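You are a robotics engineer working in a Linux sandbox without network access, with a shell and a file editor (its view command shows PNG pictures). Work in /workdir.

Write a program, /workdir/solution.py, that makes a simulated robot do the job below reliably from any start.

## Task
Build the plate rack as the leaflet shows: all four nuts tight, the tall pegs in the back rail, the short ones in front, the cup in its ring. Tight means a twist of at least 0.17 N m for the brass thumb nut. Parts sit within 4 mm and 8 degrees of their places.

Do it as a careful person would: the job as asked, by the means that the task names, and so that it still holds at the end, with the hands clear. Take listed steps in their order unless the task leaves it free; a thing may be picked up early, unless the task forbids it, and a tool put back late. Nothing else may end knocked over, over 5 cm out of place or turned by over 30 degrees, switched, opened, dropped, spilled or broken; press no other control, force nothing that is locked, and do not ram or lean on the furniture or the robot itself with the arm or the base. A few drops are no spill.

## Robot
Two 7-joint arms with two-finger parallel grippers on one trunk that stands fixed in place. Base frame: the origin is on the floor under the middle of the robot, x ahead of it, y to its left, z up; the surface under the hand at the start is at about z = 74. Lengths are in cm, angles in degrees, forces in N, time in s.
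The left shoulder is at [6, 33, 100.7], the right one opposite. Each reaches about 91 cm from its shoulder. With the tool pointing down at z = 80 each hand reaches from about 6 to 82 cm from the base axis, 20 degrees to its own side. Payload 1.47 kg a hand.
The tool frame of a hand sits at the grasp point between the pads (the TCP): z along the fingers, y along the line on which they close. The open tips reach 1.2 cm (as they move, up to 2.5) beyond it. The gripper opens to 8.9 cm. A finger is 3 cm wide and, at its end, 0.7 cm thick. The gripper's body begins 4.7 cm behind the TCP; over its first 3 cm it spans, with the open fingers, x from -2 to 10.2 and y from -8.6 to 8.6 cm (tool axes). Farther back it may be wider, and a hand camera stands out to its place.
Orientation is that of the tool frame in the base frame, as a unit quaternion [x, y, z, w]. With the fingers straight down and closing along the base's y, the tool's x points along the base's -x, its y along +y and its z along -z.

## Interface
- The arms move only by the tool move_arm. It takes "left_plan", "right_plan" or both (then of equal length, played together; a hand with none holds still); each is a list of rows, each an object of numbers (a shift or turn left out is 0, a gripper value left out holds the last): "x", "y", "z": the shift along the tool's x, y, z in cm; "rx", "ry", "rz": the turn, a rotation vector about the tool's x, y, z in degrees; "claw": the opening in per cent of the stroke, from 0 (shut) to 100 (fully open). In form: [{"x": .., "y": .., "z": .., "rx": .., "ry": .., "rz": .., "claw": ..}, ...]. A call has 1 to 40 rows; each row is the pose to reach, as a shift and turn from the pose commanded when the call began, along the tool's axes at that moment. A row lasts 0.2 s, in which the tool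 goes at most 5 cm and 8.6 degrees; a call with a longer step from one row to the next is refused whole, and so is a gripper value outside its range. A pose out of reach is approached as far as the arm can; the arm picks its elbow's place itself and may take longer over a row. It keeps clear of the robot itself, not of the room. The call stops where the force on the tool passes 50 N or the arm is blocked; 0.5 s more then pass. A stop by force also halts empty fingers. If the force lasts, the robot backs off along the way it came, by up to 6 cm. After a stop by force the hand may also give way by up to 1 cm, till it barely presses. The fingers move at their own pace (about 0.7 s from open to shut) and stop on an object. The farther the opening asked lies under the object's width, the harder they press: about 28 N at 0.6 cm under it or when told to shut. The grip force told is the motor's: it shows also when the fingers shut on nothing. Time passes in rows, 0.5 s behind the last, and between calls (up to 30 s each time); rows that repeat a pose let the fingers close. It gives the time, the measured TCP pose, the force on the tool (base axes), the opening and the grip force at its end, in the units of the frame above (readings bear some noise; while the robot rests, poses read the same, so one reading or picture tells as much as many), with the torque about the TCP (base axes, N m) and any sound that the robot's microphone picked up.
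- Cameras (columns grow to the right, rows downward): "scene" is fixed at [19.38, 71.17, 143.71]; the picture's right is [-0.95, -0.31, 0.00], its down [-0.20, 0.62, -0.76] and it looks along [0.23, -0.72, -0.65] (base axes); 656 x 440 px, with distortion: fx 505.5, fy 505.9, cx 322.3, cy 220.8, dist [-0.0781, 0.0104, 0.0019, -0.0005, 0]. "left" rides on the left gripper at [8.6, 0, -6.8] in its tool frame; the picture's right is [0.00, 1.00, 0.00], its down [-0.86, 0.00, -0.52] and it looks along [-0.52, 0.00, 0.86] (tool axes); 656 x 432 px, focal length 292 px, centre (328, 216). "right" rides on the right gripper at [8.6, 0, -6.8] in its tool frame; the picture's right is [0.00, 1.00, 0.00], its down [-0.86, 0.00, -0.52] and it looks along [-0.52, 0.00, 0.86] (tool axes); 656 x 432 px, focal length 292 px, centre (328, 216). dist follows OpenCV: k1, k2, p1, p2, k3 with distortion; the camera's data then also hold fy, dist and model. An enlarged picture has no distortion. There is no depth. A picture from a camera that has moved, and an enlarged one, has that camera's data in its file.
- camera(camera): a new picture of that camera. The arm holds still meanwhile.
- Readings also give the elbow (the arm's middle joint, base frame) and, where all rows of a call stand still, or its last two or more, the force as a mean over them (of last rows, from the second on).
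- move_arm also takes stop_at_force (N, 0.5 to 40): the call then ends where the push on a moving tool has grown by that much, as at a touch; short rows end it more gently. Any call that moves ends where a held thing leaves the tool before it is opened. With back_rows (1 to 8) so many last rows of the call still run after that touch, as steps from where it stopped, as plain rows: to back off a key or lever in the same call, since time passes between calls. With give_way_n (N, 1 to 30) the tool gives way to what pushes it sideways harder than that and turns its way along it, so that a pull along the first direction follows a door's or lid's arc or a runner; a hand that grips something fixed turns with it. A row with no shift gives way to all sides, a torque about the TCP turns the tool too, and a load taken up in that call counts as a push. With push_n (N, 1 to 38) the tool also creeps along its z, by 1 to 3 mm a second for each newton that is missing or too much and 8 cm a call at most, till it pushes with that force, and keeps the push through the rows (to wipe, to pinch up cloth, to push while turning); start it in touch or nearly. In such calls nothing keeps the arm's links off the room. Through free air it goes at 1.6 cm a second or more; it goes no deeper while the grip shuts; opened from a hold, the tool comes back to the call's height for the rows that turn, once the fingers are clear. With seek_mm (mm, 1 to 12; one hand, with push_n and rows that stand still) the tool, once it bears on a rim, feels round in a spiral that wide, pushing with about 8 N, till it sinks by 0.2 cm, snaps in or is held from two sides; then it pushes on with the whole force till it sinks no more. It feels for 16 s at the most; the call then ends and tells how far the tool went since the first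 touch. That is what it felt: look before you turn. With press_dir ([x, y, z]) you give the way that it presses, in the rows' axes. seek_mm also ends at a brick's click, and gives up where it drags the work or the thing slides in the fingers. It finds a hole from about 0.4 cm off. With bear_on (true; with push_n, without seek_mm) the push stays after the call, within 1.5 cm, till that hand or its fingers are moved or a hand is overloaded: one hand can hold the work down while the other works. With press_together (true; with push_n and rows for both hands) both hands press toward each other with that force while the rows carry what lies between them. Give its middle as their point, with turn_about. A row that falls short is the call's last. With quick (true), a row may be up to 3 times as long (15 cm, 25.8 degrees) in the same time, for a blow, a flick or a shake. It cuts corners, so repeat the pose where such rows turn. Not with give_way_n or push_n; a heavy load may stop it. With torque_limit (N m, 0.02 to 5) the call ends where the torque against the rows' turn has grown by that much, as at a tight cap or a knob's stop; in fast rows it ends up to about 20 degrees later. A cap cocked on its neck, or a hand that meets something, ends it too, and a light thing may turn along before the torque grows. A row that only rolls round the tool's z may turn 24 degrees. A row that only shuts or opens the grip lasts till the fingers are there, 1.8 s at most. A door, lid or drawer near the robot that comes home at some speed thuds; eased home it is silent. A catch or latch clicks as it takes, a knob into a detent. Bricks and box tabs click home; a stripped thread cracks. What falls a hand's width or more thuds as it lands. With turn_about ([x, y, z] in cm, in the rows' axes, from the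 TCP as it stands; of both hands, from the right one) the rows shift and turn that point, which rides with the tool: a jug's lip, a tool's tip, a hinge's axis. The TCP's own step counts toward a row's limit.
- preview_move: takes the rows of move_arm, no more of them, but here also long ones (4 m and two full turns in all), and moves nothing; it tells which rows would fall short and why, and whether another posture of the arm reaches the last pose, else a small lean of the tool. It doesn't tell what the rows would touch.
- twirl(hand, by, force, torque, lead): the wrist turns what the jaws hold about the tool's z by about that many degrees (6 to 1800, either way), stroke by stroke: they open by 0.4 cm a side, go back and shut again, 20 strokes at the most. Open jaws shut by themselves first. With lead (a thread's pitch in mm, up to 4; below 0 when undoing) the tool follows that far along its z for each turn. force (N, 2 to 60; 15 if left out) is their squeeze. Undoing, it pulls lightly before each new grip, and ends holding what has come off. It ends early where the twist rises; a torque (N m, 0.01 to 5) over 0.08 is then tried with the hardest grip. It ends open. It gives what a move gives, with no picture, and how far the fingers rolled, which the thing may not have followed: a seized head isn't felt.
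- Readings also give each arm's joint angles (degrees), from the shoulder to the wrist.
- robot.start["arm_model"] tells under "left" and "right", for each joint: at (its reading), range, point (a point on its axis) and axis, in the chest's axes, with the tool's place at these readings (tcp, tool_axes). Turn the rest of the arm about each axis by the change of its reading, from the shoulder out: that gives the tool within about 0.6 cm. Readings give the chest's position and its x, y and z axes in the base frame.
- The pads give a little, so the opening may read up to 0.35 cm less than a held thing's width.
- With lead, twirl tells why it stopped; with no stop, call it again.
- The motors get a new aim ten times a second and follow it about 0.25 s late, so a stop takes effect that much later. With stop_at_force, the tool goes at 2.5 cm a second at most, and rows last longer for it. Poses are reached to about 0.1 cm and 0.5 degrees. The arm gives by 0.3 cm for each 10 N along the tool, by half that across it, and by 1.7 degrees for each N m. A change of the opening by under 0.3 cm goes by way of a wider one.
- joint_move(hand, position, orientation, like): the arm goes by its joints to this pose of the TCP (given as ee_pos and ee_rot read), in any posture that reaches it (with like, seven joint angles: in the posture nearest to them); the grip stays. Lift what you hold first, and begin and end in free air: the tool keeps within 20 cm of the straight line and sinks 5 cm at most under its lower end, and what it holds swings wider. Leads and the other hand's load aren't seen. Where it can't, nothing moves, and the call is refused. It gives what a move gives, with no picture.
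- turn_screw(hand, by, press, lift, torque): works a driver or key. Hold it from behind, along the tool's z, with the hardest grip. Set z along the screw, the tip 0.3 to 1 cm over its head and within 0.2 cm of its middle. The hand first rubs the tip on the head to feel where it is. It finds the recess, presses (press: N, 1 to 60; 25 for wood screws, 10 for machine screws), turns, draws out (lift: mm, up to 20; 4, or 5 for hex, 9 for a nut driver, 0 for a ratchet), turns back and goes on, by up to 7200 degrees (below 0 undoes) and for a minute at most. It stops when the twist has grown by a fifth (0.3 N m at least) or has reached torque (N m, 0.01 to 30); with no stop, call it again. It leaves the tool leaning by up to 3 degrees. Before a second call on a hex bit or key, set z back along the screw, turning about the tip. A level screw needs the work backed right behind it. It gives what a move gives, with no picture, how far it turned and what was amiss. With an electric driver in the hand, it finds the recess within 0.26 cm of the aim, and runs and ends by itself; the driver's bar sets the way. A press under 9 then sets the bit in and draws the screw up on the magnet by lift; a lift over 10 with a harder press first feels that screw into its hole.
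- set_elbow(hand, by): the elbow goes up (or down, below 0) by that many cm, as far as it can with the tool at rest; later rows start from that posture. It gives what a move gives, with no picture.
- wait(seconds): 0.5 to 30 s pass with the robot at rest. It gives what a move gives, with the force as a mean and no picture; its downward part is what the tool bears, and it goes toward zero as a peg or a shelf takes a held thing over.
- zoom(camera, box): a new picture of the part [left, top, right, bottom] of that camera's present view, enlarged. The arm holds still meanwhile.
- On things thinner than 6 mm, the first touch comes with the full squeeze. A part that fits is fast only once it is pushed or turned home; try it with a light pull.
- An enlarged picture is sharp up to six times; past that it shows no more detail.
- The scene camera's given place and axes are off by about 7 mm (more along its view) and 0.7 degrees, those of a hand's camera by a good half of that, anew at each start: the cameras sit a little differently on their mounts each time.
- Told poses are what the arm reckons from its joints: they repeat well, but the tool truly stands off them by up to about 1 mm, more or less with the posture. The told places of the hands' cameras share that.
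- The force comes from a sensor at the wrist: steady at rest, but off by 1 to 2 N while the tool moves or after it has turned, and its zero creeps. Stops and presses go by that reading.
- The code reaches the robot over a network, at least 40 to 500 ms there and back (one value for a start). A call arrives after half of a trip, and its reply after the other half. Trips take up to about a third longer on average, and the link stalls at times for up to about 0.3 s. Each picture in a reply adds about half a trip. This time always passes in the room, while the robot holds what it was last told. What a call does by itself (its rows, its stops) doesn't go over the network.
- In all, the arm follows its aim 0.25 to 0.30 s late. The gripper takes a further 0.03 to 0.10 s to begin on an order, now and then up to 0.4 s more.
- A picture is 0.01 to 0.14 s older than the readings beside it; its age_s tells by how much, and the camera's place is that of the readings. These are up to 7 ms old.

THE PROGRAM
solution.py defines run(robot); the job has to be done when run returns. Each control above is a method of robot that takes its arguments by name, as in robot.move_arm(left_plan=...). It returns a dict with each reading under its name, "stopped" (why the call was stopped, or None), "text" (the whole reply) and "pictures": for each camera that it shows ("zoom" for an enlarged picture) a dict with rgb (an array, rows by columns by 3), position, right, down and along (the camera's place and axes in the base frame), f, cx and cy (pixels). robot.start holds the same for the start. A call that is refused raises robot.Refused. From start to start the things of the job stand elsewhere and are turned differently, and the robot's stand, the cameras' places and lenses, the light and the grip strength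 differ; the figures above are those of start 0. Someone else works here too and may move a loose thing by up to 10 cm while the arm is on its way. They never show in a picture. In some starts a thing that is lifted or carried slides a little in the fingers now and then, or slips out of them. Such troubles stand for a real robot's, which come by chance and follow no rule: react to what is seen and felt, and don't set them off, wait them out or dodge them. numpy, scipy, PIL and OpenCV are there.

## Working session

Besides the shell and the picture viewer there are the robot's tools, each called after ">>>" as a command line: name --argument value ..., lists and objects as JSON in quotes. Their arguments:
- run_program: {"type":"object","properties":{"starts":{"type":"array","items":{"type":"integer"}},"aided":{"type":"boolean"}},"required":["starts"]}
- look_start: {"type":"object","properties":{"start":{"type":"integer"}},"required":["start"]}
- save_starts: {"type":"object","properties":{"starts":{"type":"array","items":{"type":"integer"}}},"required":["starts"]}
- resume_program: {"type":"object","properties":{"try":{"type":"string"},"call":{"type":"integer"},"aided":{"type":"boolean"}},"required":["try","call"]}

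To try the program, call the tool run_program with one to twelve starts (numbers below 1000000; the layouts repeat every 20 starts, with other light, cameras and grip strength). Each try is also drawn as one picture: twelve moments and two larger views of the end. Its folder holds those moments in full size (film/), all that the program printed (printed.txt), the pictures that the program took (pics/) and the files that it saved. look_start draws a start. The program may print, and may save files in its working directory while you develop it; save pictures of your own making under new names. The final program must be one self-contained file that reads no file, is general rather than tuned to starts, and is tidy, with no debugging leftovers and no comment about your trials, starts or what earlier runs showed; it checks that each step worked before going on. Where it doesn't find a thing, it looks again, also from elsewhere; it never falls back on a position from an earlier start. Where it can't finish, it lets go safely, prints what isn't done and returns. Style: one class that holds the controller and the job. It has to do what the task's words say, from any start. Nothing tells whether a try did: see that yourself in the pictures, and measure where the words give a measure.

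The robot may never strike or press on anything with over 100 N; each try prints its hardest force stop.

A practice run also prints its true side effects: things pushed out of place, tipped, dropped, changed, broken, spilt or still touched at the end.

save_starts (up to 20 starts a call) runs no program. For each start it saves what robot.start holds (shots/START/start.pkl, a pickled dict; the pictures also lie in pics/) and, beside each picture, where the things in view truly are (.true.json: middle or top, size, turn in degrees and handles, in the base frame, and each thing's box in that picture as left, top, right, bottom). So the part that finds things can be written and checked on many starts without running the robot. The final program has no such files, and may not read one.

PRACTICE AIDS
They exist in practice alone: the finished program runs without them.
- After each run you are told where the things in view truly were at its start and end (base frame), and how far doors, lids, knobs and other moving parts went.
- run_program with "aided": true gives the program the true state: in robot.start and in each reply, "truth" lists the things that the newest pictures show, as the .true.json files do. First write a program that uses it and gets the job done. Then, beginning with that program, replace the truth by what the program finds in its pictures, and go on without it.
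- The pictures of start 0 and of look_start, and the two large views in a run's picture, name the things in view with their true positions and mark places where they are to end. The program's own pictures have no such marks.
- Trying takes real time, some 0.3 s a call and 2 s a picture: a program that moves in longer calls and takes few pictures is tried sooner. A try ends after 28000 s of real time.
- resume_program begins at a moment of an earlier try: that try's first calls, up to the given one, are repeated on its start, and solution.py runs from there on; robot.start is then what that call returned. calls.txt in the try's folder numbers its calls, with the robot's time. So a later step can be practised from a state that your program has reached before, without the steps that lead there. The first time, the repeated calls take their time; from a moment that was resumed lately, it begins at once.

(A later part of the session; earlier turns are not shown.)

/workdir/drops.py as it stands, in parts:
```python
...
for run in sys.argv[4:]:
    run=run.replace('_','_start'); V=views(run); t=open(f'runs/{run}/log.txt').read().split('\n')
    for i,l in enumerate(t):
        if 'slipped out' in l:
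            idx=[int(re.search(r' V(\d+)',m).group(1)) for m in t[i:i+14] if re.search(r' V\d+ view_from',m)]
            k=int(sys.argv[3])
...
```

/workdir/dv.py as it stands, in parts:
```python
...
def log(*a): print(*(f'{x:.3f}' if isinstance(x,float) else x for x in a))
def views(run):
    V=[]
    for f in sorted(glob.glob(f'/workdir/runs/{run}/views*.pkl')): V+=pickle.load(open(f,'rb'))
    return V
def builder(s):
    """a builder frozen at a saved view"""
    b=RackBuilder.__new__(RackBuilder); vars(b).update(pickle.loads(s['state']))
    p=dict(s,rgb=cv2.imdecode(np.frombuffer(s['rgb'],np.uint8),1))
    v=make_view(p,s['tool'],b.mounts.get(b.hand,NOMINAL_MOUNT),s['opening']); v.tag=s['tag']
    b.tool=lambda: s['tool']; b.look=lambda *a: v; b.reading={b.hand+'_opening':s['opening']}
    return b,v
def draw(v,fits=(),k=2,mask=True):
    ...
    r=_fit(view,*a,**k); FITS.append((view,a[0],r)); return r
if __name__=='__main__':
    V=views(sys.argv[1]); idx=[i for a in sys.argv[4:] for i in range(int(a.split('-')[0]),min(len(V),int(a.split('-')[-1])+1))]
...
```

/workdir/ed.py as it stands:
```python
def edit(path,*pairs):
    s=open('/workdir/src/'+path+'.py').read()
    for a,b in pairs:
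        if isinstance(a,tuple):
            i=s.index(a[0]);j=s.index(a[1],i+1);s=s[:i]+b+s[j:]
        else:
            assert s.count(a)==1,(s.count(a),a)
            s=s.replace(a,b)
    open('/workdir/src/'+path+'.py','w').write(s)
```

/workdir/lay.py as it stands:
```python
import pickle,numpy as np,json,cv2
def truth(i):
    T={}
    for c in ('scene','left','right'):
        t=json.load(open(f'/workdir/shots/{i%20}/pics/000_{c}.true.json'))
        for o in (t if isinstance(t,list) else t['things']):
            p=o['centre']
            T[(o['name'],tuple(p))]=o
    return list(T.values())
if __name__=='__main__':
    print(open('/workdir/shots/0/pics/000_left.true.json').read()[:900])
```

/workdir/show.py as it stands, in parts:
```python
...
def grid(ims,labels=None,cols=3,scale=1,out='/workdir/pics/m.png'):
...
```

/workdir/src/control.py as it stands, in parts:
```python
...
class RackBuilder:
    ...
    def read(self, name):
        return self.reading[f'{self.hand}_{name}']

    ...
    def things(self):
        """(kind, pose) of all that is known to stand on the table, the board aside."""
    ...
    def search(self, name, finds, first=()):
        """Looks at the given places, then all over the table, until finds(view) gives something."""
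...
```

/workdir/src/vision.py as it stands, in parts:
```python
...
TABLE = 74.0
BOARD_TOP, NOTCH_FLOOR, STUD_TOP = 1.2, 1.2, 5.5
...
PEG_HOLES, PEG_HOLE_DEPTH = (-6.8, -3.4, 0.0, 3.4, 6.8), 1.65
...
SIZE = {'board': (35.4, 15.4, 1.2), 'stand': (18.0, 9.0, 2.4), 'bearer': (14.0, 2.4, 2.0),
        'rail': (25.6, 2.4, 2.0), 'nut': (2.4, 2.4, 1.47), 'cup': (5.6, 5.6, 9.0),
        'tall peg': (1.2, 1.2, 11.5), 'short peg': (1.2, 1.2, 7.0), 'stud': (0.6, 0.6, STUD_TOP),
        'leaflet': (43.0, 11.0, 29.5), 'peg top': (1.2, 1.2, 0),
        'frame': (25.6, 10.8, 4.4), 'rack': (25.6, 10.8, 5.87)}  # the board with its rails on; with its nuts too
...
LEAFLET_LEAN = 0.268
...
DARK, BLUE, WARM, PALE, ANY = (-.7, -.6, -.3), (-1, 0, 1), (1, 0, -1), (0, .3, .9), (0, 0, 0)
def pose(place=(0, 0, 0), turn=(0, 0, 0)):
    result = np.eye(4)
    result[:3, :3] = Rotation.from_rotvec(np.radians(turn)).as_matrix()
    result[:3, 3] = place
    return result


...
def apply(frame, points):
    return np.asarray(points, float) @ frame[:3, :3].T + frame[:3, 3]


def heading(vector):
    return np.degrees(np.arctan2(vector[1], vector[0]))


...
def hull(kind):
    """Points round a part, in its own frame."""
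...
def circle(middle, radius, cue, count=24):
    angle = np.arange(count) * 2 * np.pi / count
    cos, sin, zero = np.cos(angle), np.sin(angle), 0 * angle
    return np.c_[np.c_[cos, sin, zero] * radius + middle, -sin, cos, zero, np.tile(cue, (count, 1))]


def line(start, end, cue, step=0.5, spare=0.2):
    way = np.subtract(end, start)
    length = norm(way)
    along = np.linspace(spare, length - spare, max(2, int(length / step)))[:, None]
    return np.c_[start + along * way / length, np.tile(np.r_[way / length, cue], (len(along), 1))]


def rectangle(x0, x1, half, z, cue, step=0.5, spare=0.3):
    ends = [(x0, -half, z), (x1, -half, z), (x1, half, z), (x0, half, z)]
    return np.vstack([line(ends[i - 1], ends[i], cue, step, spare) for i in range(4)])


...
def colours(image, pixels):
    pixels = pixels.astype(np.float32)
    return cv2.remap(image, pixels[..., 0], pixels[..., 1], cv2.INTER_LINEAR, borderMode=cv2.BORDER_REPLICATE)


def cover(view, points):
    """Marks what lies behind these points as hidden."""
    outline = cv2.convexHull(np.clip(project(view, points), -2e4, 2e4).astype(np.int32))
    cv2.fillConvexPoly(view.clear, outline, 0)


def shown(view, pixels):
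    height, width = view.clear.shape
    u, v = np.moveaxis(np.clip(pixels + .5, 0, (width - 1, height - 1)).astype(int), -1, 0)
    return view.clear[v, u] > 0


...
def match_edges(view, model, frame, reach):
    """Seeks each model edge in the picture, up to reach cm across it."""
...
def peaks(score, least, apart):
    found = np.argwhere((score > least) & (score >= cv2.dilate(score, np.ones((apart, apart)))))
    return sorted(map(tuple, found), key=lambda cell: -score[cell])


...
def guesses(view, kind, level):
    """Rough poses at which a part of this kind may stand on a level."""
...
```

View /workdir/pics/m.png

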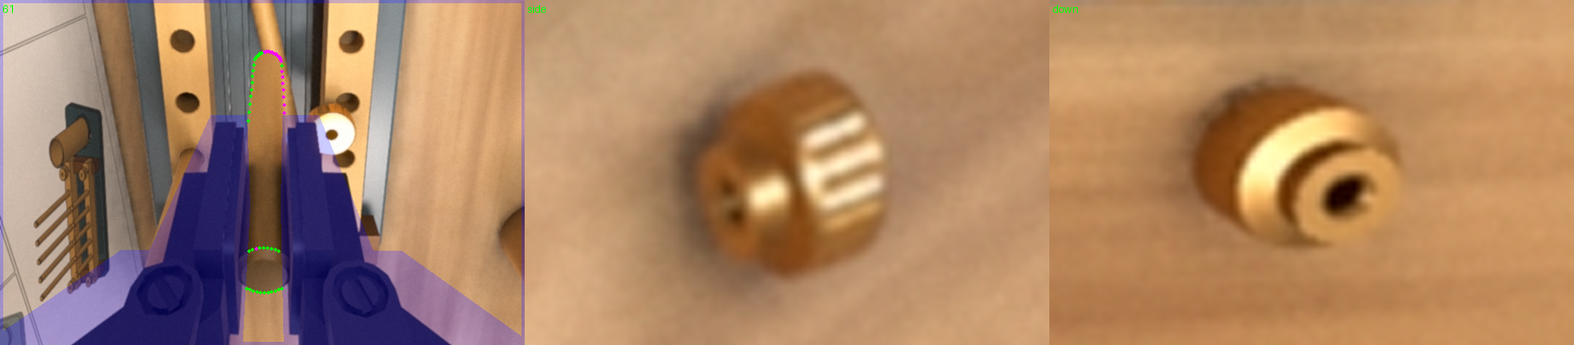

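```bash
cd /workdir && cp -r src src_013 && python3 - <<'E'
from ed import edit
edit('vision',
("""LEAFLET_LEAN = 0.268
""","""LEAFLET_LEAN = 0.268
NOTCH_SIDES, COLLAR_RADIUS, COLLAR_HEIGHT = (2.96, 5.44), .72, .5
BARS, PEGS = ('bearer', 'rail'), ('tall peg', 'short peg')
"""),
("""def project(view, points):""",'''def cylinder(radius, z0, z1, eye):
    """The outline of a cylinder round the z axis."""
    toward = eye[:2] / norm(eye[:2])
    parts = []
    for z, faces_eye in ((z0, eye[2] < z0), (z1, eye[2] > z1)):
        rim = circle((0, 0, z), radius, ANY, 32)
        parts.append(rim[rim[:, :2] @ toward * (-1 if faces_eye else 1) > .55 * radius])
    for side in (-1, 1):
        angle = np.radians(heading(toward)) + side * np.arccos(min(1, radius / norm(eye[:2])))
        x, y = radius * np.cos(angle), radius * np.sin(angle)
        parts.append(line((x, y, z0), (x, y, z1), ANY, np.sqrt(z1 - z0) / 6))
    return parts


def prism(profile, half, eye):
    """The edges that a bar shows; its profile runs counterclockwise in x and z."""
    ends = set()
    for (x0, z0), (x1, z1) in pairwise(profile + profile[:1]):
        faces_eye = (eye[0] - x0) * (z1 - z0) > (eye[2] - z0) * (x1 - x0)
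        ends |= {((x0, y, z0), (x1, y, z1)) for y in (-half, half) if faces_eye or eye[1] / y > 1}
        ends |= {((x, -half, z), (x, half, z)) for x, z in ((x0, z0), (x1, z1)) if faces_eye}
    return [line(a, b, ANY, np.sqrt(norm(np.subtract(b, a))) / 3.5) for a, b in sorted(ends)]


def outline(kind, eye):
    """Like edges, but for a part that may lie any way up."""
    length, width, height = SIZE[kind]
    slant = (eye[2] - height / 2) / norm(eye)
    if kind in BARS:
        inner, outer = NOTCH_SIDES
        side = [(length / 2, 0), (length / 2, height)]
        if kind == 'bearer':
            side += [(outer, height), (outer, NOTCH_FLOOR), (inner, NOTCH_FLOOR), (inner, height)]
        parts = prism(side + [(-x, z) for x, z in side[::-1]], width / 2, eye)
        if kind == 'rail' and slant > .2:
            parts += [circle((x, 0, height), .64, ANY, 10) for x in PEG_HOLES]
    elif kind == 'nut':
        parts = cylinder(width / 2, COLLAR_HEIGHT, height, eye)
        if slant < .3:
            parts += cylinder(COLLAR_RADIUS, 0, COLLAR_HEIGHT, eye)
        if abs(slant) > .6:
            parts += [circle((0, 0, height * (slant > 0)), .33, ANY)]
    else:
        parts = cylinder(width / 2, 0, height, eye)
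        if kind == 'cup' and slant > .2:
            parts += [circle((0, 0, height), 2.4, DARK)]
    return parts


def project(view, points):'''),
(("def fit(view, kind, frame, loose","def peaks("),'''def fit(view, kind, frame, loose, reaches=(.6, .3, .15, .1), model=edges, more_views=()):
    """Moves a part's pose onto its edges; loose says how far each of its six freedoms may be off."""
    basis, pivot = np.diag(loose)[np.nonzero(loose)], pose((0, 0, SIZE[kind][2] / (1 if model is edges else 2)))
    change = np.zeros(len(basis))

    def moved(amounts):
        return frame @ pivot @ pose(*(amounts @ basis).reshape(2, 3)) @ inv(pivot)

    def errors(amounts):
        return np.concatenate([misfit(match, moved(amounts)) for match in matches])

    for reach in reaches:
        now = moved(change)
        matches = [match_edges(one, np.vstack(model(kind, apply(inv(now), one.camera[:3, 3]))), now, reach)
                   for one in (view, *more_views)]
        if None in matches:
            return Record(pose=frame, share=0, seen=0, match=None)
        scale, weight = np.hstack([(match.scale, match.weight) for match in matches])
        noise = np.hypot(.4, (.025 if model is edges and kind != 'peg top' else .04) * scale)
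        for narrowing in (1, .6, .35):
            error = errors(change)
            slopes = np.column_stack([(error - errors(change + 1e-3 * unit)) * 1e3 for unit in np.eye(len(basis))])
            limit = np.maximum(narrowing * reach * scale, noise)
            weighted = slopes.T * weight / (1 + (error / limit) ** 2) ** 2 / (2 * limit) ** 2
            change += np.linalg.solve(weighted @ slopes + np.eye(len(basis)), weighted @ error - change)
    good = (abs(errors(change)) < 2.5 * noise) & (weight > .2)
    matches[0].good = good[:len(matches[0].points)]
    return Record(pose=moved(change), share=good.mean(), seen=min(match.seen.mean() for match in matches), match=matches[0])


def plan_slopes(view, z, cue, cell, blur):
    """The picture laid onto a level: the places of its cells and the cue's slope, as complex numbers up to 1.

    Without a cue the slope is squared, so that it is the same whichever side of an edge is the brighter.
    """
    height = view.camera[2, 3] - z
    middle, radius = view.camera[:2, 3] + view.camera[:2, 2] * height, min(45, (1.5 if any(cue) else .9) * height)
    span = np.arange(-radius, radius, cell)
    places = np.stack(np.broadcast_arrays(middle[0] + span, middle[1] + span[:, None], z), axis=-1)
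    pixels = project(view, places)
    down, across = np.gradient(cv2.GaussianBlur(np.log(colours(view.rgb, pixels) + 20), (0, 0), blur), axis=(0, 1))
    slope = (across + 1j * down) * 2.5 * blur
    slope, faint = (slope @ np.float32(cue), .08) if any(cue) else (np.mean(slope ** 2, axis=2), .012)
    return places, slope / (abs(slope) + faint) * shown(view, pixels)


def outline_score(slope, model, cell):
    """How well the slopes point into an outline, for each place of it."""
    half = int(abs(model[:, :2]).max() / cell) + 2
    kernel = np.zeros((2 * half + 1, 2 * half + 1), np.complex64)
    column, row = np.round(model[:, :2].T / cell).astype(int) + half
    np.add.at(kernel, (row, column), (1j * model[:, 3] - model[:, 4]) ** (1 if model[0, 6:].any() else 2) / len(model))
    return sum(cv2.filter2D(part(slope), -1, part(kernel), borderType=cv2.BORDER_CONSTANT) for part in (np.real, np.imag))


'''),
(("def dark_rounds(","def guesses("),'''def rounds(view, z, radius, cue=DARK):
    """Middles of round things on a level, the clearest first."""
    cell = .09 if radius < 1 else .14
    places, slope = plan_slopes(view, z, cue, cell, 1.2)
    score = outline_score(slope, circle((0, 0, 0), radius, cue, 96), cell)
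    return [places[at] for at in peaks(score, .5 if any(cue) else .25, 9)[:40]]


def outlines(view, model, yaws, level=TABLE, cell=.35, count=4):
    """Poses on a level at which a flat outline may lie."""
    places, slope = plan_slopes(view, level + model[0, 2], model[0, 6:], cell, 1.3)
    scores = []
    for yaw in yaws:
        turn = pose(turn=(0, 0, yaw))
        scores.append(outline_score(slope, np.c_[apply(turn, model[:, :3]), apply(turn, model[:, 3:6]), model[:, 6:]], cell))
    best = np.take(yaws, np.argmax(scores, axis=0))
    return [pose((*places[at][:2], level), (0, 0, best[at]))
            for at in peaks(np.max(scores, axis=0), .3, int(3.2 / cell))[:count]]


'''),
("in dark_rounds(view, level + height","in rounds(view, level + height"),
("combinations(dark_rounds(","combinations(rounds("),
("def right_colour(",'''def stray_guesses(view, kind, level):
    """Rough poses at which a part of this kind may lie on a level, any way up."""
    length, width, height = SIZE[kind]
    if kind in PEGS:
        standing = [pose((x, y, level)) for x, y, _ in rounds(view, level + height, .56, ANY)[:10]]
    else:
        standing = guesses(view, kind, level)[:10]
    if kind in BARS:
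        shape, turns = rectangle(-length / 2, length / 2, 1.1, 2.2, ANY, .2), [(roll, 0, 0) for roll in range(0, 360, 45)]
    else:
        shape, turns = rectangle(-height / 2, height / 2, width / 2, width / 2, ANY, .1, .1), [(0, 90, 0), (0, -90, 0)]
    found = outlines(view, shape, range(0, 180, 3), level, .15 if kind in PEGS + ('nut',) else .25, 8)
    lying = [frame @ pose((0, 0, width / 2), turn) @ pose((0, 0, -height / 2)) for frame in found for turn in turns]
    return standing + lying + [turned(kind, frame, (0, 180, 0)) for frame in standing if kind == 'nut']


def right_colour('''),
("""def corners(xs""",'''def middle_of(kind, frame):
    return apply(frame, (0, 0, SIZE[kind][2] / 2))


def turned(kind, frame, turn):
    """A part's pose, turned about its middle."""
    return frame @ pose((0, 0, SIZE[kind][2] / 2), turn) @ pose((0, 0, -SIZE[kind][2] / 2))


def corners(xs'''),
("""    return Record(points=model[:, :3], pixels""","""    return Record(view=view, points=model[:, :3], pixels"""),
("def misfit(view, frame, match):","def misfit(match, frame):"),
("project(view, apply(frame, match.points))","project(match.view, apply(frame, match.points))"),
("""from (view, rail number, matched edges)""","""from pairs of a rail's number and its matched edges"""),
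("""        for view, number, match in sightings:
            view.camera = view.tool @ trial_mount
            result.append((misfit(view, trial_rails[number], match) / match.scale)[match.good])""",
"""        for number, match in sightings:
            match.view.camera = match.view.tool @ trial_mount
            result.append((misfit(match, trial_rails[number]) / match.scale)[match.good])"""),
)
edit('control',
("BARS, PEGS = ('bearer', 'rail'), ('tall peg', 'short peg')\n",""),
("sightings.append((view, number, result.match))","sightings.append((number, result.match))"),
("{id(view) for view, _, _ in sightings}","{id(match.view) for _, match in sightings}"),
)
E
cat > t4.py <<'E'
from dv import *
import re
from multiprocessing import Pool
def masked(b,view,level):
    view = Record(**{**vars(view), 'clear': view.clear.copy()})
    for other,at in b.things():
        if at[2,3]+SIZE[other][2]>level+1.3: cover(view, apply(at, hull(other)))
    width, _, height = SIZE['leaflet']
    cover(view, apply(b.leaflet, [(x * width, LEAFLET_LEAN * z, z) for x in (-.5, .5) for z in (1.5, height)]))
    return view
def job(a):
    run,i,kind=a; cv2.setNumThreads(1)
    s=views(run)[i]; b,v=builder(s); t0=time.process_time(); R=[]
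    for level in (0,1.2,2.8,4.4):
        mv=masked(b,v,74+level)
        for g in stray_guesses(mv,kind,74+level):
            R.append(fit(mv,kind,g,(.6,.6,.6,5,4,4 if kind in BARS else 0),(.6,.3,.15),outline))
    R=[r for r in R if r.seen>.55]; R.sort(key=lambda r:-r.share-.2*r.seen); K=[]
    for r in R:
        if all(norm(middle_of(kind,r.pose)[:2]-middle_of(kind,k.pose)[:2])>2.5 for k in K): K.append(r)
    T=[np.array(o['centre']) for o in s['truth'] or [] if kind in o['name']]
    txt=f'{run[-2:]}:{i} {kind} {time.process_time()-t0:.1f}s '+' | '.join(f"{k.share:.2f}/{k.seen:.1f} up{k.pose[2,2]:.1f} z{middle_of(kind,k.pose)[2]:.1f} d{min([norm((middle_of(kind,k.pose)-t)[:2]) for t in T]+[99]):.1f}" for k in K[:3])
    return txt,draw(v,K[:1],2,False)
if __name__=='__main__':
    J=[]
    for run in sys.argv[1:]:
        run=run.replace('_','_start'); t=open(f'runs/{run}/log.txt').read().split('\n')
        for i,l in enumerate(t):
            if 'slipped out' in l:
                idx=[int(re.search(r' V(\d+)',m).group(1)) for m in t[i:i+14] if re.search(r' V\d+ view_from',m)]
                if idx: J.append((run,idx[0],l[12:l.index(' slipped')]))
    O=Pool(4).map(job,J)
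    print('\n'.join(o[0] for o in O)); grid([o[1] for o in O],[o[0][:12] for o in O],5,.29)
E
nproc; python3 t4.py 014_41 014_57
```

```text
2
41:34 nut 3.7s 0.81/1.0 up1.0 z78.7 d99.0 | 0.60/1.0 up-0.0 z79.4 d99.0 | 0.59/1.0 up-0.0 z79.6 d99.0
41:39 nut 3.8s 1.00/1.0 up1.0 z74.6 d99.0 | 0.89/1.0 up1.0 z79.1 d99.0 | 0.74/1.0 up-0.0 z78.1 d99.0
41:42 nut 3.7s 0.87/1.0 up1.0 z79.1 d99.0 | 0.81/0.9 up1.0 z75.8 d99.0 | 0.67/1.0 up0.0 z78.0 d99.0
41:45 nut 3.7s 1.00/1.0 up1.0 z74.7 d99.0 | 1.00/0.8 up1.0 z74.9 d99.0 | 0.94/1.0 up1.0 z79.3 d99.0
41:58 tall peg 3.5s 0.82/1.0 up-0.0 z79.0 d8.1 | 0.77/1.0 up0.0 z75.2 d0.1 | 0.75/1.0 up0.0 z79.0 d5.7
57:43 nut 4.0s 0.93/1.0 up1.0 z74.9 d99.0 | 0.89/1.0 up1.0 z74.6 d99.0 | 0.89/1.0 up1.0 z75.9 d99.0
57:54 nut 3.9s 1.00/0.7 up1.0 z76.0 d99.0 | 0.93/1.0 up1.0 z79.1 d99.0 | 0.91/1.0 up1.0 z79.1 d99.0
57:57 nut 4.0s 0.89/1.0 up-1.0 z77.3 d99.0 | 0.87/1.0 up1.0 z74.4 d99.0 | 0.87/1.0 up1.0 z79.3 d99.0
57:60 tall peg 3.6s 0.73/1.0 up0.0 z75.9 d0.4 | 0.75/0.8 up-0.0 z78.8 d17.0 | 0.71/0.9 up-0.0 z75.8 d23.0
57:88 short peg 3.8s 0.90/1.0 up1.0 z78.7 d0.1 | 0.90/0.6 up-0.0 z77.2 d20.3 | 0.82/0.8 up-0.0 z79.2 d20.8
57:91 short peg 3.8s 0.86/1.0 up1.0 z78.5 d0.1 | 0.82/0.8 up-0.0 z77.5 d20.3 | 0.72/1.0 up1.0 z78.6 d0.1
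57:94 short peg 3.8s 0.88/1.0 up-0.0 z76.1 d0.2 | 0.74/1.0 up1.0 z78.6 d0.2 | 0.68/1.0 up-0.0 z79.2 d15.3
57:99 short peg 3.7s 0.94/0.7 up-0.0 z77.3 d5.4 | 0.80/1.0 up0.0 z79.0 d1.4 | 0.75/0.8 up-0.0 z74.6 d16.7
57:102 cup 1.4s 0.76/1.0 up-0.0 z76.5 d0.2 | 0.62/1.0 up0.0 z78.0 d11.7 | 0.62/0.8 up-0.0 z76.5 d11.9
```

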